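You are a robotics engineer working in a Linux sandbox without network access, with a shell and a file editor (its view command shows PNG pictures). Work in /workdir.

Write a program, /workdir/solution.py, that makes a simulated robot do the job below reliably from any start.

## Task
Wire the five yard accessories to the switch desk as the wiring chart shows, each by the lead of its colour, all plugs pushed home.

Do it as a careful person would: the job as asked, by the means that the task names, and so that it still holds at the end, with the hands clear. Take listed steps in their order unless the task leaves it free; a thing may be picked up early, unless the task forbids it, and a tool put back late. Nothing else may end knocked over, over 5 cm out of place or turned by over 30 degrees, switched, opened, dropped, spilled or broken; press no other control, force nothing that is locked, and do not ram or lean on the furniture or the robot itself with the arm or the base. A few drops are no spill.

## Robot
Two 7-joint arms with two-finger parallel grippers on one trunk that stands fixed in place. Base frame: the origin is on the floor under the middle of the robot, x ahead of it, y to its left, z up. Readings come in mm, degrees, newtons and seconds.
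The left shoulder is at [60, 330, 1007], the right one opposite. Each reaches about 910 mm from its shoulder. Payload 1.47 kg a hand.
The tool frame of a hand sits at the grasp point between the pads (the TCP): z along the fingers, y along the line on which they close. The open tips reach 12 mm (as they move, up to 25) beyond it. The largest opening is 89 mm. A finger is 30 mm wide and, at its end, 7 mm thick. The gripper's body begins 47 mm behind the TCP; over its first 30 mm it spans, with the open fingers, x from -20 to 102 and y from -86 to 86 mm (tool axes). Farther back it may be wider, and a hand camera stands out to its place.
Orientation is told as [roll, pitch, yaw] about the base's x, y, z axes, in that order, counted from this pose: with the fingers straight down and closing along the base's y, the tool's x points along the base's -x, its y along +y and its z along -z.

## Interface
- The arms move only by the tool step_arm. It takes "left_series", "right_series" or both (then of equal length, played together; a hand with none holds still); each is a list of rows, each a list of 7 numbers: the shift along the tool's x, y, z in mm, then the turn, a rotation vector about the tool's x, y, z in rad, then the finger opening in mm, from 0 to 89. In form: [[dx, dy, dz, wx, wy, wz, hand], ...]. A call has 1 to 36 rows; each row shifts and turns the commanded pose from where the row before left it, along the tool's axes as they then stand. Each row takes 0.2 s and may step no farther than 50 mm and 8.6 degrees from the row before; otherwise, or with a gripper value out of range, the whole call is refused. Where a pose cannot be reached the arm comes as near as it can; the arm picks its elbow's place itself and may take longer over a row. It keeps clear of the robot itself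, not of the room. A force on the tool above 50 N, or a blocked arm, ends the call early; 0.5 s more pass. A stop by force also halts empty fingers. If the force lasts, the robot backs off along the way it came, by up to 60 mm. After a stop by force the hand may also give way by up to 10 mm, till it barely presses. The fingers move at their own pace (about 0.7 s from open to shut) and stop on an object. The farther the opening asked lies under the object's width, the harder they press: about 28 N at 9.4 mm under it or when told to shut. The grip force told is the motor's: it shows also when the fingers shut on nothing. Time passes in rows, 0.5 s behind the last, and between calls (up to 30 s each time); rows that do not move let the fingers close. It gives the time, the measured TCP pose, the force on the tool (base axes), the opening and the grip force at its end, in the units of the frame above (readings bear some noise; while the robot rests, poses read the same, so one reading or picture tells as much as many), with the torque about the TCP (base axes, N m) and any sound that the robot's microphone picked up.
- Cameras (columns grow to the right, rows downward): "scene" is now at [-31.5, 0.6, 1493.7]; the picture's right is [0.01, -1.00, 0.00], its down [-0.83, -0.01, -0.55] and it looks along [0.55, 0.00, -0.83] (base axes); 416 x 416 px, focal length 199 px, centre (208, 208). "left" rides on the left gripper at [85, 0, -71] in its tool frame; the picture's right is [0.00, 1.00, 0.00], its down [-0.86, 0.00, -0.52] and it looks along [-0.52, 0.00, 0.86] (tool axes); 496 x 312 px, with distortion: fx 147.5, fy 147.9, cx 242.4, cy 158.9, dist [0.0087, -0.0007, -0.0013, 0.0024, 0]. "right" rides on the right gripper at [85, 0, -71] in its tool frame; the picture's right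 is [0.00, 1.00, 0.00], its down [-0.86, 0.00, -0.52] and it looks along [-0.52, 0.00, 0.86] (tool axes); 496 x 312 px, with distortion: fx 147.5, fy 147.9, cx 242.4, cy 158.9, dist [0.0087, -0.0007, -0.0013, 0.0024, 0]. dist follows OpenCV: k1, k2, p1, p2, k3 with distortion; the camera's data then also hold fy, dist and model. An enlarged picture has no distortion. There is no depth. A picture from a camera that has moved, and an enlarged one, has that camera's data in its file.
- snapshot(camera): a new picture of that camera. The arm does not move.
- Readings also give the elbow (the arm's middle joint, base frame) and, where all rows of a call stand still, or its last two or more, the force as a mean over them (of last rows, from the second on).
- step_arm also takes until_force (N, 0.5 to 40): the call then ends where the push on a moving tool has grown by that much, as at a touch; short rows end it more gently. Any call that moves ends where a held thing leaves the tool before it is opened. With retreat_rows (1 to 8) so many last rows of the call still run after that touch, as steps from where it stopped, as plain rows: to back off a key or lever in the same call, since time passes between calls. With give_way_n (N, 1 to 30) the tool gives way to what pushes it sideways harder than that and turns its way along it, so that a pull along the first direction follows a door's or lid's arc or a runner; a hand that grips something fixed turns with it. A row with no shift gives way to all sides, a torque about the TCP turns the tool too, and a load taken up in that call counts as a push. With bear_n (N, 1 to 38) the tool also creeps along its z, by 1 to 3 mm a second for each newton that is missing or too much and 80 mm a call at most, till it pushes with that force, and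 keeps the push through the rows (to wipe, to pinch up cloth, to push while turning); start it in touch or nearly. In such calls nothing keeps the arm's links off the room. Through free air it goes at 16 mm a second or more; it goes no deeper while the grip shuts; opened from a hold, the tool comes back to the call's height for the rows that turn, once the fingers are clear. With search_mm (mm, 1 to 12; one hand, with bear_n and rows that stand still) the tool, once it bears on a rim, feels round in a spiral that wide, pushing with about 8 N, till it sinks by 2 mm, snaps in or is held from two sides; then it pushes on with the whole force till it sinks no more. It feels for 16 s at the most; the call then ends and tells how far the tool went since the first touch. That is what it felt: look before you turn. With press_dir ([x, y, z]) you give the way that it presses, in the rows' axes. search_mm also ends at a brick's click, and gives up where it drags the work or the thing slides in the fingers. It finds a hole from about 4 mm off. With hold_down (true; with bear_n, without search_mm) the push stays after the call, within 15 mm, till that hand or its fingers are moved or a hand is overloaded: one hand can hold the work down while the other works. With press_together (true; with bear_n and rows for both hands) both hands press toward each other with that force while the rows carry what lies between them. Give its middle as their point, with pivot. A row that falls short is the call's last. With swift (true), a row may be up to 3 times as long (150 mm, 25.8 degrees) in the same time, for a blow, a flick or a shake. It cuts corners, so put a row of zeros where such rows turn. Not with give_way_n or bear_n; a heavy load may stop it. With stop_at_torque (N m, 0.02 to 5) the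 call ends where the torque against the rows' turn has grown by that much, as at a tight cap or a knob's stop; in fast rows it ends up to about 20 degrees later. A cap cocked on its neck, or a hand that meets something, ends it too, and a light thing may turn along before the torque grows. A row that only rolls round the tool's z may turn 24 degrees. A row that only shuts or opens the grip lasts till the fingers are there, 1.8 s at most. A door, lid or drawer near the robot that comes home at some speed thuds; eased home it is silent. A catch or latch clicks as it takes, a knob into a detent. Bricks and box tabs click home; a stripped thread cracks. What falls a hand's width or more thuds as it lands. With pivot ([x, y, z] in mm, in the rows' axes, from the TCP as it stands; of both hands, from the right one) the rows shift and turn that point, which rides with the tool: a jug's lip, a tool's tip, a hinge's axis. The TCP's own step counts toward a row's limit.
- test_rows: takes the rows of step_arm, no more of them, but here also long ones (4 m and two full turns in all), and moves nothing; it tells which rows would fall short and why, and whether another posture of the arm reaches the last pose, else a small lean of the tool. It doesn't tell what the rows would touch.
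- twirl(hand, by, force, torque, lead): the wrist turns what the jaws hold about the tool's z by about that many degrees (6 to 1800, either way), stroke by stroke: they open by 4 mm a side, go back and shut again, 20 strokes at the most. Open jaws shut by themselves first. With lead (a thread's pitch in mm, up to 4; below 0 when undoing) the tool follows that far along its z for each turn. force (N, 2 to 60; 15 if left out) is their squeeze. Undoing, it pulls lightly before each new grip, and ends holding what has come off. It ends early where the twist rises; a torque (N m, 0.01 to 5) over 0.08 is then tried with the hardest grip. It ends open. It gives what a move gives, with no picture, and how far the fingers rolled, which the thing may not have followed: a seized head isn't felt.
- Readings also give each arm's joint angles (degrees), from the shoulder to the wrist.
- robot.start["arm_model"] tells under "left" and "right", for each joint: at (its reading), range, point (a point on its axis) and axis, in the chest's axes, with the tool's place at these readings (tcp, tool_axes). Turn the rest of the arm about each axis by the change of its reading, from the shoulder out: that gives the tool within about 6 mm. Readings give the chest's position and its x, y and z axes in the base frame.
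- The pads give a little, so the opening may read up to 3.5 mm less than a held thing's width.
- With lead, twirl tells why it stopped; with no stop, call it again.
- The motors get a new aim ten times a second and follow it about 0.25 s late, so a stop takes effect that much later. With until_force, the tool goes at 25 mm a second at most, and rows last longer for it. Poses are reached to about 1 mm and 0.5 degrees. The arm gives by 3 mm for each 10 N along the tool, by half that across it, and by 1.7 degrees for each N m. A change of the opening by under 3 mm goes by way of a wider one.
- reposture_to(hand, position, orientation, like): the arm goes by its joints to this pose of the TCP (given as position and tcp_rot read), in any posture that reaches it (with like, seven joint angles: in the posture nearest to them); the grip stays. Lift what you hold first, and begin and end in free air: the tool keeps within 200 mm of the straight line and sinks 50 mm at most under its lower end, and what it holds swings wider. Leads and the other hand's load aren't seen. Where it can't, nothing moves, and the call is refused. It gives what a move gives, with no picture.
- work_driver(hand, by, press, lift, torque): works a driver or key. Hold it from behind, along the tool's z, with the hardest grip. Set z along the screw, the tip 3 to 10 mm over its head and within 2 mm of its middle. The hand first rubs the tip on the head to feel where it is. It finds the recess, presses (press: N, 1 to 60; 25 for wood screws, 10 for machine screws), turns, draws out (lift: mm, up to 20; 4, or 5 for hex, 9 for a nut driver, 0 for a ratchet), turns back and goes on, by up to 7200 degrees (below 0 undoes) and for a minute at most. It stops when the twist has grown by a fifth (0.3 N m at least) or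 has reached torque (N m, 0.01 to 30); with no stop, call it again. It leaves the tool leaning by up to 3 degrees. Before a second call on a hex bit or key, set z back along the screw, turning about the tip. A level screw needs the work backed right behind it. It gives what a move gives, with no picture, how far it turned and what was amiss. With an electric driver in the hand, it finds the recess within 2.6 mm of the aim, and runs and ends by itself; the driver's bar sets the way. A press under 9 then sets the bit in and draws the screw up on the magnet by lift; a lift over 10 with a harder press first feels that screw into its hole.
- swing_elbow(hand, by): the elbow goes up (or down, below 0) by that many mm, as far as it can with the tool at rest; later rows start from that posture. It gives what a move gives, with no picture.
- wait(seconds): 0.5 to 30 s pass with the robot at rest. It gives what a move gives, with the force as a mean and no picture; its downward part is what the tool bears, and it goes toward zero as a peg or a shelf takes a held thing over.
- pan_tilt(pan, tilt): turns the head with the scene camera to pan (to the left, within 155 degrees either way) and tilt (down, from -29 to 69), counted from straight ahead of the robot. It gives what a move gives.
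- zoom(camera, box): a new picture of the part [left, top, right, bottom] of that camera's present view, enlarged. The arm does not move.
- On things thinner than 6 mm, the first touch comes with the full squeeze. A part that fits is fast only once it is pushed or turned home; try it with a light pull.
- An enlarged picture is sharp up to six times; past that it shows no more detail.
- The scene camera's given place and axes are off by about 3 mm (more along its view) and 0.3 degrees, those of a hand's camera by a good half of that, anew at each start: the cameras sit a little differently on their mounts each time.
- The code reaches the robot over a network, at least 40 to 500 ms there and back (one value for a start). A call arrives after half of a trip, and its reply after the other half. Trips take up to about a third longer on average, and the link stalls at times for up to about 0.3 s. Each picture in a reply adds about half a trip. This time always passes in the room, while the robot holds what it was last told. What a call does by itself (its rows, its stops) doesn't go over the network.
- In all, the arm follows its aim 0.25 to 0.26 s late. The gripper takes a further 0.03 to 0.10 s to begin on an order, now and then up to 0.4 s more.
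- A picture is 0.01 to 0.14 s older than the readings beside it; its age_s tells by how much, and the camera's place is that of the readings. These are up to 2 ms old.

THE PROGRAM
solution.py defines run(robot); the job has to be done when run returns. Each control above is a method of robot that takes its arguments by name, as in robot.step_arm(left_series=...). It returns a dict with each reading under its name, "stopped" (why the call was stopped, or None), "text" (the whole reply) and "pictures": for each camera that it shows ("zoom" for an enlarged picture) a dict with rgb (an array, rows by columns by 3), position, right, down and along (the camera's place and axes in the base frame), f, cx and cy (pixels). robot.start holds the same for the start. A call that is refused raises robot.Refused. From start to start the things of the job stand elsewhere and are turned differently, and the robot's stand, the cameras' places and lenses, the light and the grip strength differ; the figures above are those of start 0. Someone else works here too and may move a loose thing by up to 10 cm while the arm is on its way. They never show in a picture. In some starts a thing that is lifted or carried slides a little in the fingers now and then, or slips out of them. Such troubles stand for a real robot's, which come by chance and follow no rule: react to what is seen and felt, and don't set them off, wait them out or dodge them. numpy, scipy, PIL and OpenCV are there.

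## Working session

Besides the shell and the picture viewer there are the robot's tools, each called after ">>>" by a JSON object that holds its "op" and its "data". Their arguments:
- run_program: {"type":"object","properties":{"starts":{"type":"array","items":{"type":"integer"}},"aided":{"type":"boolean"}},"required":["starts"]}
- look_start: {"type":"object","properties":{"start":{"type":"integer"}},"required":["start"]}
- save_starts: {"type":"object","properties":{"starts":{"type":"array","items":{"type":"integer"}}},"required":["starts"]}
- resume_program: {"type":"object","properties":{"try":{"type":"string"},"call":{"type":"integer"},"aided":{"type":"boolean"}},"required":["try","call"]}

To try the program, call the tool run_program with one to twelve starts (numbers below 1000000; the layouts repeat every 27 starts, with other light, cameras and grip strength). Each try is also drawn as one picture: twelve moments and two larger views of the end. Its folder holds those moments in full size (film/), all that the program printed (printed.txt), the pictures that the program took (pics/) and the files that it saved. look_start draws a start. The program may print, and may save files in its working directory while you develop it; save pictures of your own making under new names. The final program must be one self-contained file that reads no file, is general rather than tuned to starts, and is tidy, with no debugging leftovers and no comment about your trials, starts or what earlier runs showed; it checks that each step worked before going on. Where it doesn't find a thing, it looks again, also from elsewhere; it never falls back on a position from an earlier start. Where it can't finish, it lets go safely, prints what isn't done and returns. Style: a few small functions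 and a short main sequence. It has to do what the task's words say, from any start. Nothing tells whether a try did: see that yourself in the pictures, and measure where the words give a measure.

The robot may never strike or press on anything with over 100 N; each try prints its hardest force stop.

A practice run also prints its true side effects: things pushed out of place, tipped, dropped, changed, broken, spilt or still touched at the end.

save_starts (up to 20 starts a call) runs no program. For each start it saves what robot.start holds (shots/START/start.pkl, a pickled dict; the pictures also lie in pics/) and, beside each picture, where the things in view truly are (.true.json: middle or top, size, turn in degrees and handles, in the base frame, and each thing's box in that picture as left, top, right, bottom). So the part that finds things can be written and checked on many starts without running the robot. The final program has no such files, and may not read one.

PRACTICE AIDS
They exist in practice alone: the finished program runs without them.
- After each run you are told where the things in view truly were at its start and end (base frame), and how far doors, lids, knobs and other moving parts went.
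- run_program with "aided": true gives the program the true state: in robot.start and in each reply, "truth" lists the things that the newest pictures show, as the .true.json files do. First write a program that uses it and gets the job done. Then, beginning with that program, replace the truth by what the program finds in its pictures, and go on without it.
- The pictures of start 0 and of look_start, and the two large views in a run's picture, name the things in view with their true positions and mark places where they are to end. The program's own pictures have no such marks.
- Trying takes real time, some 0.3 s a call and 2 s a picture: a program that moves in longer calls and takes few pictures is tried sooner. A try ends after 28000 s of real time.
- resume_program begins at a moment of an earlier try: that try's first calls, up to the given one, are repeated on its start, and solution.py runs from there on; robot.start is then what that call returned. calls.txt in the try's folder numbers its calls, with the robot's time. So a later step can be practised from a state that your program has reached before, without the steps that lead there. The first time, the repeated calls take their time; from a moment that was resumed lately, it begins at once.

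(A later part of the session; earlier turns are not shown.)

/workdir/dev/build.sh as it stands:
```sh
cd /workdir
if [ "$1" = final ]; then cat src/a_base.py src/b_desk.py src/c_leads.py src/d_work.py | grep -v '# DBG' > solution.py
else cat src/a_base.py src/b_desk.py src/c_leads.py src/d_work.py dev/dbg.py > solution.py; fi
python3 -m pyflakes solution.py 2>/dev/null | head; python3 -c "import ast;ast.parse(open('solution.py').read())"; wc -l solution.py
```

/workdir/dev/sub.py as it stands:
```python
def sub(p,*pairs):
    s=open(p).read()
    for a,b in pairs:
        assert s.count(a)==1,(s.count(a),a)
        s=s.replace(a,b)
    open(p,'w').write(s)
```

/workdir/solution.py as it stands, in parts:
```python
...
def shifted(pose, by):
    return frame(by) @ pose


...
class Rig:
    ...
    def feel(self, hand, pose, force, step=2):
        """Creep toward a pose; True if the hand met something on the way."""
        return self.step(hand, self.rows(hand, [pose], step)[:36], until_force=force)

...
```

```bash
cd /workdir && cat src/d_work.py
```

```text
# ---------------------------------------------------------------- handling

def plug_frame(plug):
    return frame(plug.place, turned(plug.yaw))


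def rolled(angle):
    return nudge([0, 0, 0, angle, 0, 0])


def hold_for(tilt):
    """The hand's pose in a plug's frame: the plug's nose stands out, and the fingertips pass over cables."""
    cos, sin = np.cos(np.radians(tilt)), np.sin(np.radians(tilt))
    tip_height = max(5, FINGER_HALF * sin + 1)
    place = [7 - FINGER_HALF * cos - FINGER_REACH * sin, 0, tip_height + FINGER_REACH * cos - PLUG_RADIUS]
    return frame(place, turned(0, tilt) @ FINGERS_DOWN)


def above(pose):
    """A pose from which the hand can travel without meeting the accessories."""
    return shifted(pose, [-40, 0, 150])


def lifted(pose):
    return shifted(pose, [-12, 0, 45])


def before(pose):
    return shifted(pose, [-45, 0, 25])


def choose_grip(rig, plug, goal, turn):
    """A grip with which the whole move is in reach, with the hand turned so on the plug; None if there is none."""
    def strain(posture):
        shoulder = inv(rig.bench) @ [*SHOULDERS[posture.hand], 1]
        return max(norm(end.place - shoulder[:3]) for end in (plug, goal)) + strangeness(rig, posture) / 100

    rolls = (0, -15, -30) if goal.place[2] == SOCKET_Z else (0,)
    for roll, posture, tilt in product(rolls, sorted(rig.postures, key=strain), (8, 14, 20)):
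        park(rig, posture)
        hold = rolled(0.4 * roll) @ frame(0 * Z, turned(turn)) @ hold_for(tilt)
        grip = Grip(posture, hold, plug_frame(goal) @ rolled(0.6 * roll))
        start, end = plug_frame(plug) @ hold, grip.end @ hold
        hovers = [plug_frame(plug) @ frame([5, side, HOVER], turned(side)) @ hold for side in (-8, 8)]
        if rig.reaches(posture.hand, [above(start), *hovers, start, lifted(start), before(end), shifted(end, 12 * X),
                                      shifted(end, [5, 0, HOVER]), above(end)]):
            log("grip", posture.hand, posture.joints[6], "tilt", tilt, "roll", roll, "turn", turn, goal.place, goal.yaw)  # DBG
            return grip
    return None


def check_hold(rig, hand, thing):
    least, most = {"plug": (11, 15), "cable": (1, 4.6)}[thing]
    if not least < rig.opening(hand) < most:
        raise Trouble(f"no single {thing} is between the fingers")


def close_on_plug(rig, hand, pose):
    """Bring the open fingers down on both sides of a plug, and shut them."""
    for height in (11, 0):
        if not rig.feel(hand, shifted(pose, height * Z), 5, step=4):
            rig.settle(hand, shifted(pose, height * Z), 1.2)
        elif rig.pose(hand)[2, 3] > pose[2, 3] + 3:
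            raise Trouble("the fingers did not get down beside the plug")
    rig.grip(hand, 0)
    check_hold(rig, hand, "plug")


def pick_plug(rig, hand, plug, hold, seated):
    """Find the plug with the hand's camera and take it. Gives the hold as it has come out."""
    rig.gap[hand] = OPEN
    rig.move(hand, above(plug_frame(plug) @ hold))
    for _ in range(3):
        guess, plug = plug, sight_plug(rig, hand, plug, plug_frame(plug) @ hold, seated)
        if plug is None:
            raise Trouble(f"the {guess.colour} plug was not found where it had been seen")
        if norm(plug.place - guess.place) < 10 and abs(plug.yaw - guess.yaw) < 13:
            break
    target = plug_frame(plug) @ hold
    close_on_plug(rig, hand, target)
    note_hold(rig, hand, plug, inv(target) @ rig.pose(hand))  # DBG
    return hold @ frame((inv(target) @ rig.pose(hand))[:3, 3] * [1, 0, 1])


def push(rig, hand):
    """Push along the socket till it resists; True if the plug was heard to snap in."""
    rig.feel(hand, shifted(rig.pose(hand), 25 * X), 17)
    log("  push", rig.pose(hand)[:3, 3], "snap" in rig.state["text"])  # DBG
    return "snap" in rig.state["text"]


def feel_for_hole(rig, hand):
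    """Feel round for the socket with a pin that has met its rim; True if the plug was heard to snap in."""
    rig.step(hand, [[0] * 7] * 3, bear_n=16, search_mm=6, press_dir=rig.pose(hand)[0, :3].tolist())
    log("  search", rig.pose(hand)[:3, 3], rig.state["text"].split("\n")[-1][:200])  # DBG
    return "snap" in rig.state["text"]


def grip_anew(rig, hand, home):
    """Let a plug that has jammed part of the way in lie straight in its socket, and push it on from a square grip."""
    if rig.pose(hand)[0, 3] < home[0, 3] - PIN / 2:
        return False
    rig.grip(hand, OPEN)
    rig.move(hand, shifted(home, -4 * X), step=5)
    rig.settle(hand, shifted(home, -4 * X), 1)
    rig.grip(hand, 0)
    log("  regrip", rig.opening(hand))  # DBG
    check_hold(rig, hand, "plug")
    return push(rig, hand)


def push_home(rig, hand, aim, home):
    """Push the held plug into its socket till it snaps in, and then once more."""
    rig.move(hand, shifted(aim, -17 * X), step=15)
    rig.settle(hand, shifted(aim, -14 * X), 0.9)
    check_hold(rig, hand, "plug")
    note_pre(rig, hand, aim)  # DBG
    if not (any(way(rig, hand) for way in (push, push, feel_for_hole, push)) or grip_anew(rig, hand, home)):
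        raise Trouble("the plug did not snap in")
    push(rig, hand)


def release(rig, hand):
    """Open the fingers and draw them off along their own line."""
    rig.grip(hand, OPEN)
    rig.move(hand, rig.pose(hand) @ frame(-45 * Z), step=15)


def lay_down(rig, hand, pose):
    """Lower what the hand holds onto the table and let go."""
    rig.move(hand, shifted(pose, 25 * Z), step=20)
    rig.feel(hand, pose, 3, step=3)
    release(rig, hand)


def standing_out(rig, seat):
    """How far a plug stands out of its socket, as the hand sees it from above; infinite if it is not there."""
    seen = sight_plug(rig, seat.grip.posture.hand, seat.plug, seat.grip.end @ seat.grip.hold, {})
    out, aside, _ = seat.plug.place - seen.place if seen else np.full(3, np.inf)
    return out if abs(aside) < 6 and out < PIN + 4 else np.inf


def is_home(rig, seat):
    """Look whether a plug is in its socket, and push it home if it stands out."""
    hand, out = seat.grip.posture.hand, standing_out(rig, seat)
    if 0.5 < out < np.inf:
        log("  OUT", out, seat.plug.place)  # DBG
        close_on_plug(rig, hand, shifted(seat.grip.end @ seat.grip.hold, -out * X))
        push(rig, hand)
        push(rig, hand)
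        release(rig, hand)
        out = standing_out(rig, seat)
    return out < 2.5


def stopovers(plug, y):
    """Places, nearer and straighter, for a plug that no grip takes to its socket; each with the hand's turn on it."""
    place = np.array([-120, (plug.place[1] + y) / 2, PLUG_RADIUS])
    for yaw, turn in product((np.clip(plug.yaw, -20, 20), plug.yaw - np.clip(plug.yaw, -60, 60)), (0, 180)):
        yield plug._replace(place=place, yaw=yaw), turn


def wire_plug(rig, plug, y, seated):
    """Take a loose plug to its socket and push it home, or else to a place from where that can be done."""
    socket = seated_plug(plug.colour, y)
    for goal, turn in [(socket, 0), *stopovers(plug, y)]:
        grip = choose_grip(rig, plug, goal, turn)
        if grip:
            break
    else:
        raise Trouble(f"the {plug.colour} plug is out of reach")
    hand = grip.posture.hand
    aim = grip.end @ pick_plug(rig, hand, plug, grip.hold, seated)
    rig.move(hand, lifted(rig.pose(hand)), before(aim), step=20)
    if goal is not socket:
        lay_down(rig, hand, aim)
        return
    push_home(rig, hand, aim, grip.end @ grip.hold)
    release(rig, hand)
    seated[y] = Seat(socket, grip)
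    if not is_home(rig, seated[y]):
        del seated[y]
        raise Trouble(f"the {plug.colour} plug did not stay in its socket")


def pinch_cable(rig, hand, colour, piece, pose):
    """Find a piece of cable with the hand's camera and take it by its middle, where the pose has the fingers."""
    rig.gap[hand] = OPEN
    rig.move(hand, shifted(pose, 110 * Z))
    middle = piece[len(piece) // 2]
    points = grid(span(middle[0], 90), span(middle[1], 90), 2)
    view = rig.look(hand, middle, 130)
    shifts = grid(span(0, 16), span(0, 16), 0).reshape(-1, 1, 3)
    match = value_at(cable_maps(view, points)[colour], points, piece + shifts).mean(1)
    log("  bend", match.max().round(2), shifts[match.argmax(), 0]); dump(num("bend"), view, piece=piece)  # DBG
    if match.max() < 0.18:
        raise Trouble(f"the {colour} cable was not found where it had been seen")
    pose = shifted(pose, shifts[match.argmax(), 0])
    rig.move(hand, shifted(pose, 18 * Z), step=25)
    rig.settle(hand, shifted(pose, 18 * Z), 1.5)
    rig.feel(hand, shifted(pose, -5 * Z), 3, step=3)
    rig.grip(hand, 0)
    log("  pinch", rig.pose(hand)[:3, 3], rig.opening(hand))  # DBG
    check_hold(rig, hand, "cable")


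def look_at_cables(rig, plugs):
    """A grid of points over the table and a map of each cable on it; that of these plugs as a hand sees it."""
    points, colour = grid(span(-180, 200), span(-50, 380), 2), plugs[0].colour
    maps = cable_maps(rig.look("scene", [-150, -50, 0], 400), points)
    middle = np.mean([plug.place - 110 * heading(plug.yaw) for plug in plugs], 0).clip(max=[-130, 220, 0])
    for yaw in (0, -45):
        for _, view in view_from(rig, "left", frame(middle + 230 * Z, turned(yaw) @ FINGERS_DOWN), middle, 330):
            dump(num("over"), view, middle=middle, plugs=[tuple(p) for p in plugs])  # DBG
            return points, {**maps, colour: cable_maps(view, points)[colour]}
    return points, maps


def trace_leads(points, maps, moves):
    """The course of each cable that has both plugs loose."""
    pairs = {colour: [plug for plug, _ in moves if plug.colour == colour] for colour in COLOURS}
    return {colour: trace_cable(maps[colour], points, *pair) for colour, pair in pairs.items() if len(pair) == 2}


def pinch_pose(course, index):
    """The right hand's pose with its fingertips on the table on both sides of a cable."""
    yaw = yaw_of(course[index + 2] - course[index - 2]) % 180 - 180
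    return frame(course[index - 3:index + 4].mean(0) + FINGER_REACH * Z, turned(yaw) @ FINGERS_DOWN)


def freest_spot(course, others, choice, liking):
    """Of a choice of indices, one near that liked at which the fingers can take a cable without meeting the others."""
    def cost(index):
        pose = pinch_pose(course, index)
        local = abs((others - pose[:3, 3]) @ pose[:3, :3])
        room = np.maximum(local[:, 0] - FINGER_HALF, local[:, 1] - OPEN / 2 - 7).min(initial=99)
        return 5 * max(0, 5 - room) + abs(index - liking)

    return min(choice, key=cost)


def drag_clear(rig, plug, seated):
    """Draw a plug that the fingers do not get at onto open table, by its cable."""
    points, maps = look_at_cables(rig, [plug])
    course = trace_cable(maps[plug.colour], points, plug)
    others = points[sum(maps[colour] for colour in HUES if colour != plug.colour) > 0.3]
    index = freest_spot(course, others, range(9, 26), 9)
    anchors = [tail(seat.plug) for seat in seated.values() if seat.plug.colour == plug.colour]

    def merit(end):
        trailing = end + (5 * index + PLUG_HALF + BOOT) * heading(yaw_of(plug.place - end))
        room = norm(others - trailing, axis=1).min(initial=40)
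        margins = [end[0] + 250, -60 - trailing[0], *(CABLE - 5 * index - 30 - norm(end - at) for at in anchors)]
        return room + np.minimum(0, margins).sum() - norm(end - course[index]) / 20

    end = max((course[index] - far * heading(yaw) for far, yaw in product((45, 70, 95), range(-75, 76, 15))), key=merit)
    start = Plug(plug.colour, course[index], yaw_of(course[index - 2] - course[index + 2]), 0)
    goal = start._replace(place=end, yaw=yaw_of(plug.place - end))
    log("drag", index, start.place, start.yaw, "to", end, goal.yaw, merit(end))  # DBG
    grip = choose_grip(rig, start, goal, 0) or choose_grip(rig, start, goal, 180)
    if not grip:
        raise Trouble(f"the {plug.colour} cable is out of reach")
    hand = grip.posture.hand
    rig.move(hand, above(plug_frame(start) @ grip.hold))
    pinch_cable(rig, hand, plug.colour, course[index - 9:index + 10], plug_frame(start) @ grip.hold)
    rig.move(hand, shifted(rig.pose(hand), 6 * Z), shifted(grip.end @ grip.hold, 8 * Z), step=10)
    release(rig, hand)


def laying_path(landing, yaw, tilt, hanging):
    """Poses that set the hanging plugs down at the landing and draw the cable out behind them."""
    def pose(back, height, share):
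        tips = frame(landing - back * heading(yaw) + height * Z, turned(yaw - 90, share * tilt) @ FINGERS_DOWN)
        return tips @ frame(-FINGER_REACH * Z)

    arc = [pose(0.85 * hanging * np.sin(a), 0.9 * hanging * np.cos(a) + 12, 0.5 + 0.5 * np.cos(a))
           for a in np.radians(range(15, 91, 15))]
    return [pose(0, hanging + 30, 1), *arc]


def choose_laying(rig, way_up, hanging, clear_y):
    """A laying path to the right of clear_y that the right arm reaches, as it will the plugs laid there."""
    landings = ((-125, 45), (-160, 55), (-110, 20), (-200, 70), (-235, 85))
    for margin, tilt, (x, yaw) in product((60, 35, 10), (15, 30), landings):
        landing = np.array([x, clear_y - margin, 0])
        way_down = laying_path(landing, yaw, tilt, hanging)
        regrasp = frame(landing + 100 * Z, turned(-45, 8) @ FINGERS_DOWN)
        if rig.reaches("right", [*way_up, *way_down, regrasp]):
            log("laying", x, clear_y - margin, yaw, tilt)  # DBG
            return way_down
    raise Trouble("there is no place for the lead within reach")


def set_aside(rig, plugs, moves, attempt):
    """Carry a whole lead by the bend of its cable to the free table right of the others."""
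    hand, colour = "right", plugs[0].colour
    courses = trace_leads(*look_at_cables(rig, plugs), moves)
    park(rig, rig.postures[1])
    course = courses.pop(colour)
    others = np.vstack([np.empty((0, 3)), *courses.values()])
    middle = len(course) // 2
    index = freest_spot(course, others, range(middle - 11, middle + 12), middle + (11, 0, 6, -6)[attempt % 4])
    hanging = 5 * max(index, len(course) - 1 - index) + PLUG_HALF
    grasp, toward = pinch_pose(course, index), np.mean([plug.place for plug in plugs], 0) * [1, 1, 0] - course[index]
    way_in = frame([-170, -100, 200], turned(-70) @ FINGERS_DOWN)
    way_up = [shifted(grasp, 0.1 * toward + 100 * Z), shifted(grasp, 0.4 * toward + (hanging + 30) * Z)]
    log("aside", index - len(course) // 2, course[index], ypr(grasp))  # DBG
    clear_y = min(*others[others[:, 0] > -190, 1], *(y for _, y in moves))
    way_down = choose_laying(rig, [way_in, grasp, *way_up], hanging, clear_y)
    rig.move(hand, way_in)
    pinch_cable(rig, hand, colour, course[index - 9:index + 10], grasp)
    rig.move(hand, *way_up, step=15)
    rig.move(hand, way_down[0], step=15)
    rig.call("wait", seconds=1)
    check_hold(rig, hand, "cable")
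    film(rig, "hang")  # DBG
    rig.move(hand, *way_down[1:], step=10)
    release(rig, hand)


def put_down(rig, hand):
    """Lower what the hand still holds onto the open table."""
    pose = rig.pose(hand)
    if rig.opening(hand) > 1 and pose[2, 3] > FINGER_REACH + 12:
        place = np.clip(pose[:3, 3], [-240, -450, 0], [-80, 200, 500])
        rig.move(hand, frame(place, pose[:3, :3]), step=10)
        lay_down(rig, hand, frame([*place[:2], FINGER_REACH + 5], pose[:3, :3]))


def clear_hands(rig):
    """Let go of whatever is still held, and take both arms to their waiting places."""
    for hand in HANDS:
        with suppress(Trouble):
            if rig.gap[hand] == 0:
                put_down(rig, hand)
        with suppress(Trouble):
            if rig.gap[hand] == 0:
                release(rig, hand)
            if rig.pose(hand)[2, 3] < 190:
                rig.move(hand, shifted(rig.pose(hand), [-40, 0, 200 - rig.pose(hand)[2, 3]]))
        with suppress(Trouble):
            park(rig, nearest_posture(rig, hand))


# ---------------------------------------------------------------- the job

def wire_loose_plugs(rig, wiring, seated):
    """Seat one plug after another, looking at the table anew before each."""
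    tries, in_doubt = Counter(), False
    for _ in range(24):
        moves = scan_table(rig, wiring, seated, in_doubt) if len(seated) < 2 * len(wiring) else []
        if not moves:
            return
        lead = lead_in_the_way(moves, wiring) if tries["aside"] < 4 else None
        plug, y = (None, "aside") if lead else next_move(moves, wiring, tries)
        tries[y] += 1
        try:
            if lead:
                set_aside(rig, lead, moves, tries[y])
            elif tries[y] % 3:
                wire_plug(rig, plug, y, seated)
            else:
                drag_clear(rig, plug, seated)
            in_doubt = False
        except Trouble as trouble:
            print(f"Trying again: {trouble}.")
            in_doubt = True
            log("TROUBLE", trouble)  # DBG
            if max(tries.values()) > 5: clear_hands(rig); return  # DBG
        clear_hands(rig)


def inspect(rig, seated):
    """Look at every seated plug again, and strike off those that have come out."""
    for posture in rig.postures:
        ys = sorted(y for y, seat in seated.items() if seat.grip.posture is posture)
        if ys:
            park(rig, posture)
            rig.move(posture.hand, above(seated[ys[0]].grip.end @ seated[ys[0]].grip.hold))
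        for y in ys:
            if not is_home(rig, seated[y]):
                log("  GONE", y)  # DBG
                del seated[y]
        clear_hands(rig)


def run(robot):
    rig, wiring, seated = Rig(robot), {}, {}
    for _ in range(3):
        try:
            wiring = wiring or find_wiring(rig)
            wire_loose_plugs(rig, wiring, seated)
            log("inspect")  # DBG
            inspect(rig, seated)
            if len(seated) == 2 * len(wiring):
                break
            break  # DBG
        except Trouble as trouble:
            print(f"Trying again: {trouble}.")
            log("STOPPED", trouble)  # DBG
            clear_hands(rig)
    undone = [colour for colour in COLOURS if not wiring or any(y not in seated for y in wiring[colour])]
    print(f"Not wired: {', '.join(undone)}." if undone else "All five leads are wired and pushed home.")
    final(rig, wiring, seated)  # DBG
```

```bash
cd /workdir && python3 - <<'E'
exec(open('dev/sub.py').read())
sub('src/d_work.py', ("rig.feel(hand, shifted(pose, -5 * Z), 3, step=3)", "rig.feel(hand, shifted(pose, -10 * Z), 3, step=3)"))
E
bash dev/build.sh final; awk 'length>120' solution.py; grep -nE "log\(|dump|note_|film\(|check_scan|trace_call|final\(" solution.py; cp solution.py dev/final_v5.py; cat dev/last.py
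```

```text
1038 solution.py
96:    return np.log(rgb.astype(np.float32) + 8)
493:    glare = cv2.dilate(blue, np.ones((9, 9), np.uint8)) > np.log(250)
# last.py run-prefix... : for each try, the end inspection pictures nearest to LAMP, desk socket 3 and BELL
import glob,json,sys,cv2,numpy as np
rows=[]
for d in sorted(sum((glob.glob(f'/workdir/runs/{a}*') for a in sys.argv[1:]),[])):
    fs=sorted(glob.glob(d+'/pics/*zoom.json'),key=lambda f:int(f.split('/')[-1].split('_')[0])); J=[json.load(open(f)) for f in fs]
    k=max(i for i,j in enumerate(J) if j['position'][2]>1400); fs,J=fs[k+1:][-10:],J[k+1:][-10:]
    o=np.argsort([j['position'][1] for j in J]); row=[]
    for i in (o[1],o[5],o[8]):
        im=cv2.resize(cv2.imread(fs[i][:-5]+'.png')[50:260,30:466],(212,102),interpolation=cv2.INTER_AREA); cv2.putText(im,d.split('start')[-1],(2,10),0,.4,(0,255,255),1); row.append(im)
    rows.append(np.hstack(row))
rows+=[rows[0]*0]*(len(rows)%2)
cv2.imwrite('/workdir/dev/m2.png',np.vstack([np.hstack(rows[i:i+2]) for i in range(0,len(rows),2)]))
```

>>> {"op": "run_program", "data": {"starts": [1080,1081,1082,1084,1085,1126]}}

```text
start 1080: the program ran to its end; ended at 617 s after 359 calls; force stops 0; side effects: none; picture: runs/043_start1080/film.png
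truly, at the start (base frame, mm): red lead middle [537.0, -117.0, 743.0]; red plug middle [598.0, -21.0, 746.0], turned 134.0 degrees; red plug middle [634.0, -58.0, 746.0], turned 134.0 degrees; yellow lead middle [384.0, 41.0, 743.0]; yellow plug middle [463.0, 123.0, 746.0], turned 123.0 degrees; yellow plug middle [491.0, 79.0, 746.0], turned 123.0 degrees; green lead middle [617.0, -238.0, 743.0]; green plug middle [649.0, -129.0, 746.0], turned 151.0 degrees; green plug middle [694.0, -155.0, 746.0], turned 151.0 degrees; blue lead middle [527.0, -4.0, 743.0]; blue plug middle [611.0, 73.0, 746.0], turned 119.0 degrees; blue plug middle [636.0, 27.0, 746.0], turned 119.0 degrees; white lead middle [321.0, 93.0, 743.0]; white plug middle [369.0, 197.0, 746.0], turned 142.0 degrees; white plug middle [410.0, 165.0, 746.0], turned 142.0 degrees; door lever middle [361.0, 519.0, 1021.0], turned to -0.0 degrees (shut 0.0, open 40.0)
truly, at the end (base frame, mm): red lead middle [549.0, 20.0, 754.0]; red plug middle [535.0, 168.0, 768.0], turned 135.0 degrees; red plug middle [696.0, 7.0, 768.0], turned 135.0 degrees; yellow lead middle [428.0, 129.0, 752.0]; yellow plug middle [439.0, 265.0, 768.0], turned 135.0 degrees; yellow plug middle [562.0, 142.0, 768.0], turned 135.0 degrees; green lead middle [594.0, -29.0, 754.0]; green plug middle [588.0, 115.0, 768.0], turned 135.0 degrees; green plug middle [738.0, -35.0, 768.0], turned 135.0 degrees; blue lead middle [476.0, 84.0, 753.0]; blue plug middle [481.0, 222.0, 768.0], turned 135.0 degrees; blue plug middle [615.0, 88.0, 768.0], turned 135.0 degrees; white lead middle [641.0, -80.0, 753.0]; white plug middle [642.0, 61.0, 768.0], turned 135.0 degrees; white plug middle [781.0, -78.0, 768.0], turned 136.0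 degrees; door lever middle [361.0, 519.0, 1021.0], turned to -0.0 degrees (shut 0.0, open 40.0)
truly, parts that move: door lever turns from 0 (shut) to 40 (open) degrees: -0 at the start, -0 to -0 on the way, -0 at the end
All five leads are wired and pushed home.

start 1081: the program ran to its end; ended at 706 s after 367 calls; force stops 0; side effects: none; picture: runs/043_start1081/film.png
truly, at the start (base frame, mm): red lead middle [564.0, -95.0, 743.0]; red plug middle [641.0, -12.0, 747.0], turned 126.0 degrees; red plug middle [670.0, -55.0, 746.0], turned 125.0 degrees; yellow lead middle [395.0, -5.0, 743.0]; yellow plug middle [448.0, 95.0, 746.0], turned 139.0 degrees; yellow plug middle [487.0, 61.0, 746.0], turned 139.0 degrees; green lead middle [567.0, -198.0, 743.0]; green plug middle [658.0, -130.0, 746.0], turned 114.0 degrees; green plug middle [679.0, -177.0, 746.0], turned 114.0 degrees; blue lead middle [546.0, -66.0, 743.0]; blue plug middle [541.0, 41.0, 746.0], turned 159.0 degrees; blue plug middle [601.0, 42.0, 746.0], turned 167.0 degrees; white lead middle [417.0, 105.0, 743.0]; white plug middle [479.0, 178.0, 746.0], turned 151.0 degrees; white plug middle [525.0, 153.0, 746.0], turned 151.0 degrees; door lever middle [361.0, 519.0, 1021.0], turned to -0.0 degrees (shut 0.0, open 40.0)
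truly, at the end (base frame, mm): red lead middle [549.0, 20.0, 752.0]; red plug middle [535.0, 168.0, 767.0], turned 135.0 degrees; red plug middle [696.0, 7.0, 768.0], turned 135.0 degrees; yellow lead middle [428.0, 130.0, 751.0]; yellow plug middle [439.0, 265.0, 768.0], turned 135.0 degrees; yellow plug middle [562.0, 142.0, 768.0], turned 135.0 degrees; green lead middle [593.0, -28.0, 753.0]; green plug middle [589.0, 115.0, 768.0], turned 135.0 degrees; green plug middle [738.0, -35.0, 767.0], turned 135.0 degrees; blue lead middle [477.0, 83.0, 753.0]; blue plug middle [481.0, 222.0, 768.0], turned 135.0 degrees; blue plug middle [615.0, 88.0, 768.0], turned 135.0 degrees; white lead middle [635.0, -65.0, 755.0]; white plug middle [642.0, 61.0, 768.0], turned 135.0 degrees; white plug middle [781.0, -78.0, 768.0], turned 135.0 degrees; door lever middle [361.0, 519.0, 1021.0], turned to -0.0 degrees (shut 0.0, open 40.0)
truly, parts that move: door lever turns from 0 (shut) to 40 (open) degrees: -0 at the start, -0 to -0 on the way, -0 at the end
All five leads are wired and pushed home.

start 1082: the program ran to its end; ended at 1708 s after 990 calls; force stops 0; side effects: none; picture: runs/043_start1082/film.png
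truly, at the start (base frame, mm): red lead middle [576.0, -101.0, 743.0]; red plug middle [646.0, -12.0, 746.0], turned 129.0 degrees; red plug middle [679.0, -52.0, 746.0], turned 129.0 degrees; yellow lead middle [416.0, 44.0, 743.0]; yellow plug middle [484.0, 135.0, 746.0], turned 130.0 degrees; yellow plug middle [517.0, 95.0, 746.0], turned 130.0 degrees; green lead middle [677.0, -241.0, 743.0]; green plug middle [699.0, -129.0, 746.0], turned 156.0 degrees; green plug middle [747.0, -151.0, 746.0], turned 156.0 degrees; blue lead middle [506.0, -62.0, 743.0]; blue plug middle [564.0, 36.0, 746.0], turned 137.0 degrees; blue plug middle [601.0, 0.0, 746.0], turned 137.0 degrees; white lead middle [333.0, 37.0, 742.0]; white plug middle [412.0, 119.0, 746.0], turned 123.0 degrees; white plug middle [440.0, 75.0, 746.0], turned 124.0 degrees; door lever middle [361.0, 519.0, 1021.0], turned to -0.0 degrees (shut 0.0, open 40.0)
truly, at the end (base frame, mm): red lead middle [547.0, 23.0, 752.0]; red plug middle [535.0, 168.0, 768.0], turned 135.0 degrees; red plug middle [696.0, 7.0, 768.0], turned 135.0 degrees; yellow lead middle [428.0, 130.0, 752.0]; yellow plug middle [439.0, 265.0, 768.0], turned 135.0 degrees; yellow plug middle [562.0, 142.0, 768.0], turned 135.0 degrees; green lead middle [594.0, -29.0, 753.0]; green plug middle [589.0, 115.0, 768.0], turned 135.0 degrees; green plug middle [738.0, -35.0, 767.0], turned 135.0 degrees; blue lead middle [476.0, 84.0, 752.0]; blue plug middle [481.0, 222.0, 767.0], turned 135.0 degrees; blue plug middle [615.0, 88.0, 768.0], turned 135.0 degrees; white lead middle [649.0, -60.0, 767.0]; white plug middle [781.0, -78.0, 768.0], turned -42.0 degrees; white plug middle [642.0, 61.0, 768.0], turned 135.0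 degrees; door lever middle [361.0, 519.0, 1021.0], turned to -0.0 degrees (shut 0.0, open 40.0)
truly, parts that move: door lever turns from 0 (shut) to 40 (open) degrees: -0 at the start, -0 to -0 on the way, -0 at the end
Trying again: no single cable is between the fingers.
Trying again: the white plug was not found where it had been seen.
Trying again: the white plug is out of reach.
Trying again: the white plug is out of reach.
Trying again: the fingers did not get down beside the plug.
All five leads are wired and pushed home.

start 1084: the program ran to its end; ended at 711 s after 390 calls; force stops 0; side effects: none; picture: runs/043_start1084/film.png
truly, at the start (base frame, mm): red lead middle [578.0, -82.0, 743.0]; red plug middle [635.0, 17.0, 746.0], turned 137.0 degrees; red plug middle [673.0, -19.0, 746.0], turned 137.0 degrees; yellow lead middle [454.0, 73.0, 743.0]; yellow plug middle [493.0, 180.0, 746.0], turned 147.0 degrees; yellow plug middle [535.0, 151.0, 746.0], turned 148.0 degrees; green lead middle [644.0, -203.0, 743.0]; green plug middle [717.0, -116.0, 746.0], turned 127.0 degrees; green plug middle [749.0, -157.0, 746.0], turned 127.0 degrees; blue lead middle [469.0, -15.0, 743.0]; blue plug middle [530.0, 84.0, 746.0], turned 137.0 degrees; blue plug middle [563.0, 46.0, 746.0], turned 130.0 degrees; white lead middle [340.0, 101.0, 743.0]; white plug middle [391.0, 203.0, 746.0], turned 140.0 degrees; white plug middle [431.0, 170.0, 746.0], turned 140.0 degrees; door lever middle [361.0, 519.0, 1021.0], turned to -0.0 degrees (shut 0.0, open 40.0)
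truly, at the end (base frame, mm): red lead middle [548.0, 21.0, 754.0]; red plug middle [535.0, 168.0, 768.0], turned 135.0 degrees; red plug middle [696.0, 7.0, 768.0], turned 135.0 degrees; yellow lead middle [426.0, 131.0, 752.0]; yellow plug middle [439.0, 265.0, 768.0], turned 135.0 degrees; yellow plug middle [562.0, 142.0, 768.0], turned 135.0 degrees; green lead middle [594.0, -29.0, 753.0]; green plug middle [589.0, 115.0, 768.0], turned 135.0 degrees; green plug middle [738.0, -35.0, 768.0], turned 135.0 degrees; blue lead middle [476.0, 85.0, 753.0]; blue plug middle [481.0, 222.0, 768.0], turned 135.0 degrees; blue plug middle [615.0, 88.0, 768.0], turned 135.0 degrees; white lead middle [644.0, -82.0, 755.0]; white plug middle [642.0, 61.0, 769.0], turned 135.0 degrees; white plug middle [781.0, -78.0, 768.0], turned 136.0 degrees; door lever middle [361.0, 519.0, 1021.0], turned to -0.0 degrees (shut 0.0, open 40.0)
truly, parts that move: door lever turns from 0 (shut) to 40 (open) degrees: -0 at the start, -0 to -0 on the way, -0 at the end
Trying again: no single cable is between the fingers.
All five leads are wired and pushed home.

start 1085: the program ran to its end; ended at 1223 s after 565 calls; force stops 0; side effects: none; picture: runs/043_start1085/film.png
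truly, at the start (base frame, mm): red lead middle [467.0, -120.0, 742.0]; red plug middle [505.0, -13.0, 746.0], turned 147.0 degrees; red plug middle [549.0, -41.0, 746.0], turned 147.0 degrees; yellow lead middle [434.0, 74.0, 743.0]; yellow plug middle [497.0, 169.0, 746.0], turned 133.0 degrees; yellow plug middle [533.0, 131.0, 746.0], turned 133.0 degrees; green lead middle [633.0, -219.0, 743.0]; green plug middle [676.0, -113.0, 746.0], turned 144.0 degrees; green plug middle [719.0, -143.0, 746.0], turned 144.0 degrees; blue lead middle [566.0, -49.0, 743.0]; blue plug middle [628.0, 46.0, 746.0], turned 133.0 degrees; blue plug middle [664.0, 8.0, 746.0], turned 133.0 degrees; white lead middle [287.0, 104.0, 743.0]; white plug middle [355.0, 195.0, 746.0], turned 130.0 degrees; white plug middle [389.0, 155.0, 746.0], turned 130.0 degrees; door lever middle [361.0, 519.0, 1021.0], turned to -0.0 degrees (shut 0.0, open 40.0)
truly, at the end (base frame, mm): red lead middle [440.0, 75.0, 748.0]; red plug middle [534.0, 168.0, 767.0], turned 135.0 degrees; red plug middle [549.0, 43.0, 746.0], turned 98.0 degrees; yellow lead middle [428.0, 130.0, 752.0]; yellow plug middle [439.0, 265.0, 768.0], turned 135.0 degrees; yellow plug middle [562.0, 142.0, 768.0], turned 135.0 degrees; green lead middle [593.0, -29.0, 754.0]; green plug middle [588.0, 115.0, 768.0], turned 135.0 degrees; green plug middle [738.0, -35.0, 768.0], turned 135.0 degrees; blue lead middle [477.0, 83.0, 754.0]; blue plug middle [481.0, 222.0, 768.0], turned 136.0 degrees; blue plug middle [615.0, 88.0, 768.0], turned 135.0 degrees; white lead middle [645.0, -83.0, 755.0]; white plug middle [642.0, 61.0, 768.0], turned 135.0 degrees; white plug middle [781.0, -78.0, 768.0], turned 135.0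 degrees; door lever middle [361.0, 519.0, 1021.0], turned to -0.0 degrees (shut 0.0, open 40.0)
truly, parts that move: door lever turns from 0 (shut) to 40 (open) degrees: -0 at the start, -0 to -0 on the way, -0 at the end
Trying again: no single cable is between the fingers.
Not wired: red.

start 1126: the program ran to its end; ended at 681 s after 377 calls; force stops 0; side effects: none; picture: runs/043_start1126/film.png
truly, at the start (base frame, mm): red lead middle [578.0, -65.0, 743.0]; red plug middle [631.0, 36.0, 746.0], turned 139.0 degrees; red plug middle [670.0, 1.0, 746.0], turned 139.0 degrees; yellow lead middle [370.0, 34.0, 743.0]; yellow plug middle [448.0, 118.0, 746.0], turned 124.0 degrees; yellow plug middle [477.0, 74.0, 746.0], turned 125.0 degrees; green lead middle [580.0, -219.0, 742.0]; green plug middle [644.0, -125.0, 746.0], turned 132.0 degrees; green plug middle [679.0, -163.0, 746.0], turned 132.0 degrees; blue lead middle [477.0, -60.0, 743.0]; blue plug middle [524.0, 44.0, 746.0], turned 143.0 degrees; blue plug middle [565.0, 13.0, 746.0], turned 143.0 degrees; white lead middle [338.0, 39.0, 743.0]; white plug middle [354.0, 153.0, 746.0], turned 158.0 degrees; white plug middle [402.0, 133.0, 747.0], turned 158.0 degrees; door lever middle [361.0, 519.0, 1021.0], turned to -0.0 degrees (shut 0.0, open 40.0)
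truly, at the end (base frame, mm): red lead middle [548.0, 21.0, 755.0]; red plug middle [535.0, 168.0, 768.0], turned 135.0 degrees; red plug middle [696.0, 7.0, 769.0], turned 135.0 degrees; yellow lead middle [431.0, 127.0, 756.0]; yellow plug middle [439.0, 265.0, 768.0], turned 154.0 degrees; yellow plug middle [561.0, 142.0, 768.0], turned 126.0 degrees; green lead middle [593.0, -29.0, 754.0]; green plug middle [588.0, 115.0, 768.0], turned 135.0 degrees; green plug middle [738.0, -35.0, 768.0], turned 135.0 degrees; blue lead middle [477.0, 83.0, 757.0]; blue plug middle [481.0, 222.0, 768.0], turned 135.0 degrees; blue plug middle [615.0, 88.0, 768.0], turned 135.0 degrees; white lead middle [641.0, -80.0, 754.0]; white plug middle [642.0, 61.0, 768.0], turned 135.0 degrees; white plug middle [781.0, -78.0, 768.0], turned 135.0 degrees; door lever middle [361.0, 519.0, 1021.0], turned to -0.0 degrees (shut 0.0, open 40.0)
truly, parts that move: door lever turns from 0 (shut) to 40 (open) degrees: -0 at the start, -0 to -0 on the way, -0 at the end
All five leads are wired and pushed home.
```

```bash
cd /workdir && cat dev/seq.py; cat dev/pm.py; python3 dev/seq.py 043_start1085 | head -150
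```

```text
import glob,json,sys
o=[]
for f in sorted(glob.glob(f'/workdir/runs/{sys.argv[1]}/pics/*zoom.json'),key=lambda f:int(f.split('/')[-1].split('_')[0])):
    j=json.load(open(f)); o.append(f.split('/')[-1].split('_')[0]+('S' if j['position'][2]>1400 else 'h'))
print(' '.join(o))
import sys,cv2,numpy as np,pickle
# usage: pm.py cols scale files(pkl or png)...
cols=int(sys.argv[1]); sc=float(sys.argv[2]); fs=sys.argv[3:]
ims=[pickle.load(open(f,'rb'))['rgb'][:,:,::-1] if f.endswith('pkl') else cv2.imread(f) for f in fs]; H=max(i.shape[0] for i in ims); W=max(i.shape[1] for i in ims)
out=np.zeros((H*((len(ims)+cols-1)//cols),W*cols,3),np.uint8)
for k,(i,f) in enumerate(zip(ims,fs)):
    i=i.copy(); cv2.putText(i,f.split('start')[-1].split('tmp/')[-1][:-4],(3,14),0,.5,(0,255,255),1)
    out[k//cols*H:k//cols*H+i.shape[0],k%cols*W:k%cols*W+i.shape[1]]=i
cv2.imwrite('/workdir/dev/m.png',cv2.resize(out,None,fx=sc,fy=sc,interpolation=cv2.INTER_AREA if sc<1 else cv2.INTER_CUBIC))
012h 017h 022h 030h 037h 042h 044S 046S 047S 048S 049S 050S 054h 061h 072S 073S 077h 082h 087h 092h 094S 098h 104h 123S 124S 129h 145h 148S 149S 153h 157h 162h 166h 172h 188h 191S 192S 197h 215h 219S 220S 225h 240h 243S 244S 249h 267h 270S 271S 274h 279h 283h 287h 297h 313h 317S 318S 321h 325h 331h 335h 343h 359h 364S 365S 368h 372h 376h 380h 390h 406h 410S 411S 414h 418h 423h 428h 446h 462h 466S 467S 470h 474h 479h 483h 487h 489h 491h 493h 495h 500h 502h 510h 512h 516S 517S 520h 524h 529h 534h 538h 540h 542h 544h 546h 551h 553h 561h 563h 567S 568S 571h 575h 580h 584h 589h 591h 593h 595h 597h 602h 604h 611h 613h
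```

View /workdir/runs/043_start1085/film.png

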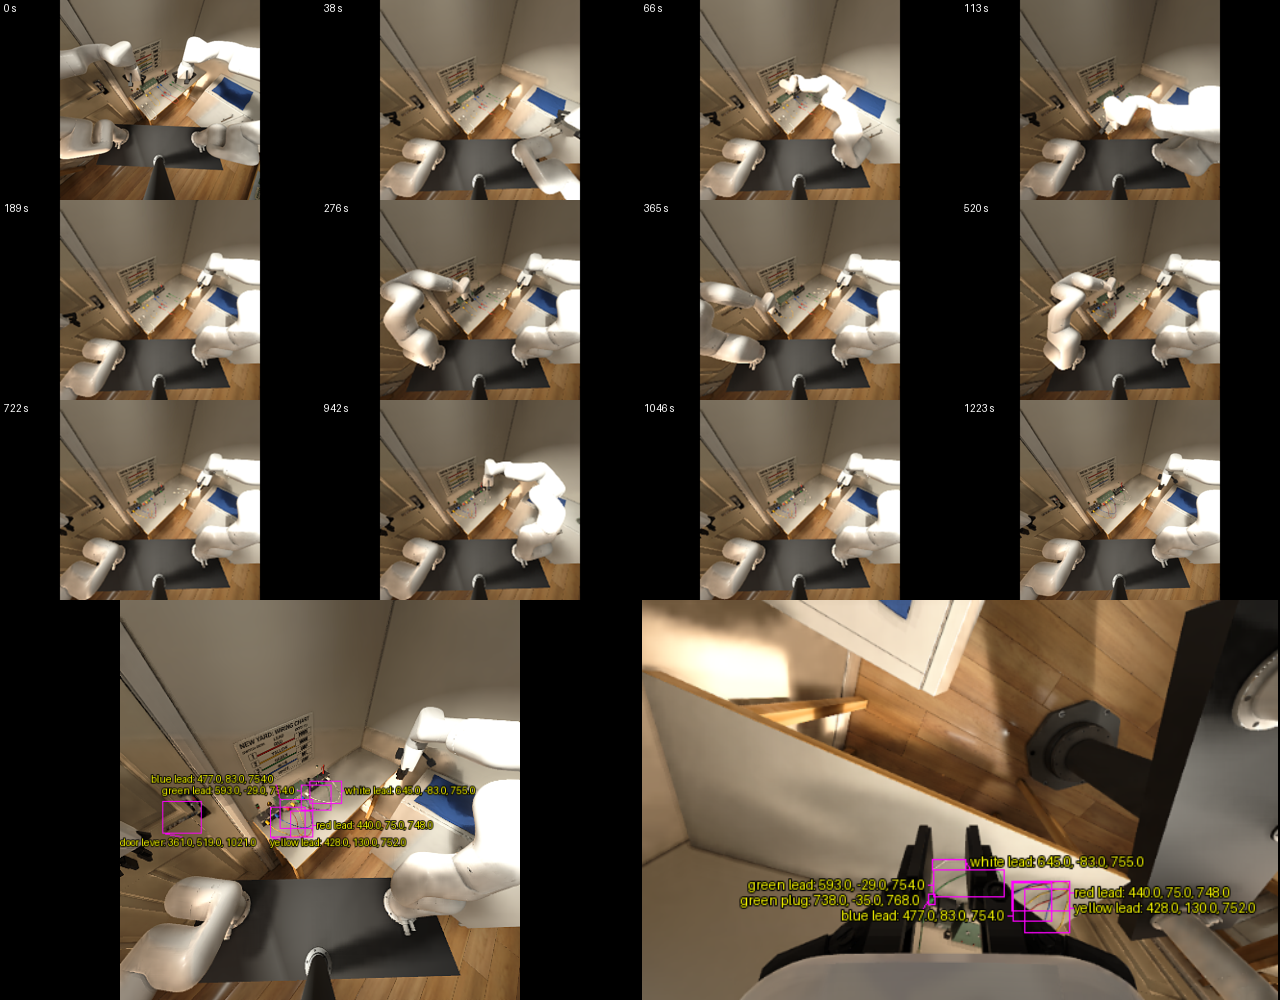

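```bash
cd /workdir && P=runs/043_start1085/pics; python3 dev/pm.py 4 0.8 $P/219_zoom.png $P/243_zoom.png $P/270_zoom.png $P/317_zoom.png $P/470_zoom.png $P/474_zoom.png $P/479_zoom.png $P/483_zoom.png; ls $P | head
```

```text
000_left.json
000_left.png
000_right.json
000_right.png
000_scene.json
000_scene.png
007_scene.json
007_scene.png
009_scene.json
009_scene.png
```

View /workdir/dev/m.png

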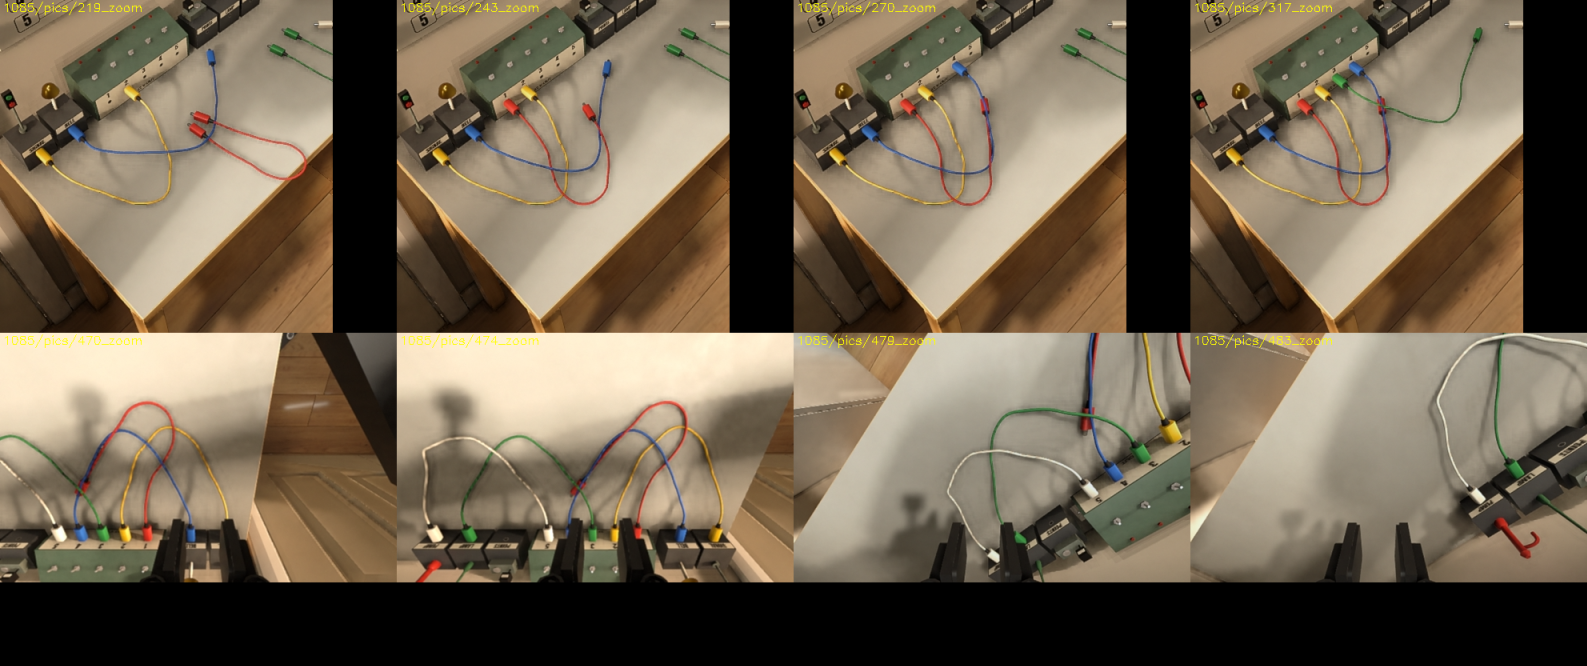

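```bash
cd /workdir && for s in 1082 1084 1080 1081 1126; do python3 dev/seq.py 043_start$s | cut -c1-900; echo; done; head -5 runs/043_start1082/calls.txt; sed -n 66,130p runs/043_start1082/calls.txt | cut -c1-160
```

```text
012h 017h 022h 030h 036h 041h 043S 044S 045S 047S 048S 049S 053h 060h 073S 074S 078h 083h 088h 093h 095S 099h 105h 123S 124S 128h 132h 137h 141h 147h 161h 166S 167S 170h 175h 179h 183h 190h 207h 210S 211S 215h 219h 223h 228h 234h 250h 253S 254S 257h 263h 267h 271h 277h 295h 299S 300S 303h 307h 312h 316h 327h 343h 347S 348S 352h 356h 361h 365h 371h 387h 391S 392S 395h 399h 403h 407h 417h 419h 421h 423h 425h 427h 430S 431S 434h 439h 444h 448h 458h 474h 478S 479S 482h 487h 492h 496h 501h 516h 520S 521S 524h 528h 532h 537h 544h 567h 572S 573S 647S 648S 651h 655h 660h 664h 666S 684h 694S 695S 699h 718h 724h 726h 728h 730h 732h 737h 739h 741h 748h 750h 752h 754h 759S 760S 833S 834S 838h 842h 846h 850h 923h 925h 927h 931S 932S 935h 939h 944h 948h 950S 953h 959h 969S 970S 987h 1002h 1009h 1011h 1013h 1015h 1017h 1022h 1024h 1035h 1037h 1039h 1046h

012h 017h 022h 030h 037h 042h 044S 046S 047S 048S 049S 050S 054h 061h 072S 073S 077h 082h 087h 092h 094S 098h 104h 121S 122S 127h 147h 150S 151S 156h 172h 177S 178S 183h 201h 204S 205S 210h 227h 231S 232S 237h 251h 254S 255S 260h 276h 279S 280S 284h 298h 302S 303S 310h 324h 329S 330S 338h 353h 357S 358S 380h 382h 399h 405h 407h 409h 411h 413h 415h 421h 423h 425h 432h

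012h 017h 022h 030h 037h 042h 044S 045S 046S 048S 049S 050S 054h 061h 079S 080S 085h 100h 104S 105S 110h 126h 131S 132S 137h 153h 157S 158S 163h 183h 187S 188S 193h 210h 213S 214S 219h 233h 237S 238S 247h 262h 266S 267S 278h 293h 297S 298S 307h 323h 327S 328S 350h 365h 372h 374h 376h 378h 380h 382h 388h 390h 397h 399h

011h 016h 021h 029h 035h 040h 043S 044S 045S 046S 047S 048S 052h 059h 078S 079S 084h 102h 105S 106S 111h 125h 129S 130S 135h 152h 156S 157S 162h 176h 180S 181S 184h 189h 193h 197h 203h 218h 222S 223S 227h 231h 235h 240h 245h 268h 272S 273S 278h 294h 298S 299S 305h 320h 324S 325S 334h 349h 354S 355S 360h 373h 380h 382h 384h 386h 388h 394h 396h 398h 406h 408h

012h 017h 022h 030h 037h 042h 044S 045S 046S 048S 049S 050S 054h 061h 080S 081S 086h 107h 111S 112S 116h 121h 125h 130h 136h 154h 158S 159S 164h 177h 182S 183S 188h 205h 208S 209S 214h 234h 237S 238S 243h 259h 263S 264S 269h 286h 290S 291S 297h 316h 320S 321S 330h 346h 350S 351S 373h 386h 393h 395h 397h 399h 401h 403h 408h 410h 412h 420h

1 2.6 s step_arm
2 4.0 s reposture_to
3 7.1 s step_arm
4 8.4 s reposture_to
5 9.6 s pan_tilt
66 125.3 s step_arm
67 125.5 s zoom
68 129.2 s step_arm
69 129.4 s test_rows
70 132.7 s step_arm
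71 132.9 s zoom
72 136.1 s step_arm
73 136.2 s test_rows
74 138.3 s step_arm
75 138.5 s zoom
76 141.4 s step_arm
77 161.3 s zoom
78 161.8 s test_rows
79 165.1 s step_arm
80 165.2 s zoom
81 168.6 s step_arm
82 171.4 s test_rows
83 174.6 s step_arm
84 177.4 s step_arm
85 177.6 s zoom
86 179.3 s step_arm
87 180.2 s step_arm
88 183.0 s step_arm
89 184.3 s step_arm
90 189.1 s step_arm
91 196.9 s step_arm
92 198.6 s wait
93 206.6 s step_arm
94 207.7 s step_arm
95 209.1 s step_arm
96 210.6 s step_arm
97 212.0 s step_arm
98 214.7 s step_arm
99 217.8 s reposture_to
100 218.0 s zoom
101 218.2 s zoom
102 228.2 s test_rows
103 231.1 s step_arm
104 231.3 s zoom
105 234.2 s step_arm
106 234.4 s test_rows
107 238.2 s step_arm
108 238.4 s zoom
109 242.2 s step_arm
110 242.4 s test_rows
111 244.8 s step_arm
112 245.0 s zoom
113 248.3 s step_arm
114 248.4 s test_rows
115 250.5 s step_arm
116 250.7 s zoom
117 252.9 s step_arm
118 269.9 s test_rows
119 273.8 s step_arm
120 275.8 s step_arm
121 276.0 s zoom
122 280.0 s step_arm
123 280.8 s step_arm
124 282.1 s step_arm
125 283.3 s step_arm
126 285.0 s step_arm
127 286.4 s step_arm
128 287.3 s step_arm
129 290.5 s step_arm
130 292.7 s step_arm
```

```bash
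cd /workdir && P=runs/043_start1082/pics; Q=runs/043_start1084/pics; R=runs/043_start1085/pics; python3 dev/pm.py 3 1.0 $P/053_zoom.png $P/060_zoom.png $P/099_zoom.png  $Q/054_zoom.png $Q/061_zoom.png $Q/098_zoom.png $R/054_zoom.png $R/061_zoom.png $R/098_zoom.png; sed -n 44,66p runs/043_start1082/calls.txt | tr '\n' ';'
```

```text
44 79.5 s zoom;45 83.0 s step_arm;46 85.7 s test_rows;47 88.9 s step_arm;48 91.3 s step_arm;49 91.5 s zoom;50 93.8 s step_arm;51 94.7 s step_arm;52 96.9 s step_arm;53 98.1 s step_arm;54 99.4 s step_arm;55 100.8 s step_arm;56 102.3 s step_arm;57 105.6 s step_arm;58 106.6 s reposture_to;59 106.8 s zoom;60 107.0 s zoom;61 114.8 s test_rows;62 118.4 s step_arm;63 118.5 s zoom;64 121.5 s step_arm;65 121.6 s test_rows;66 125.3 s step_arm;
```

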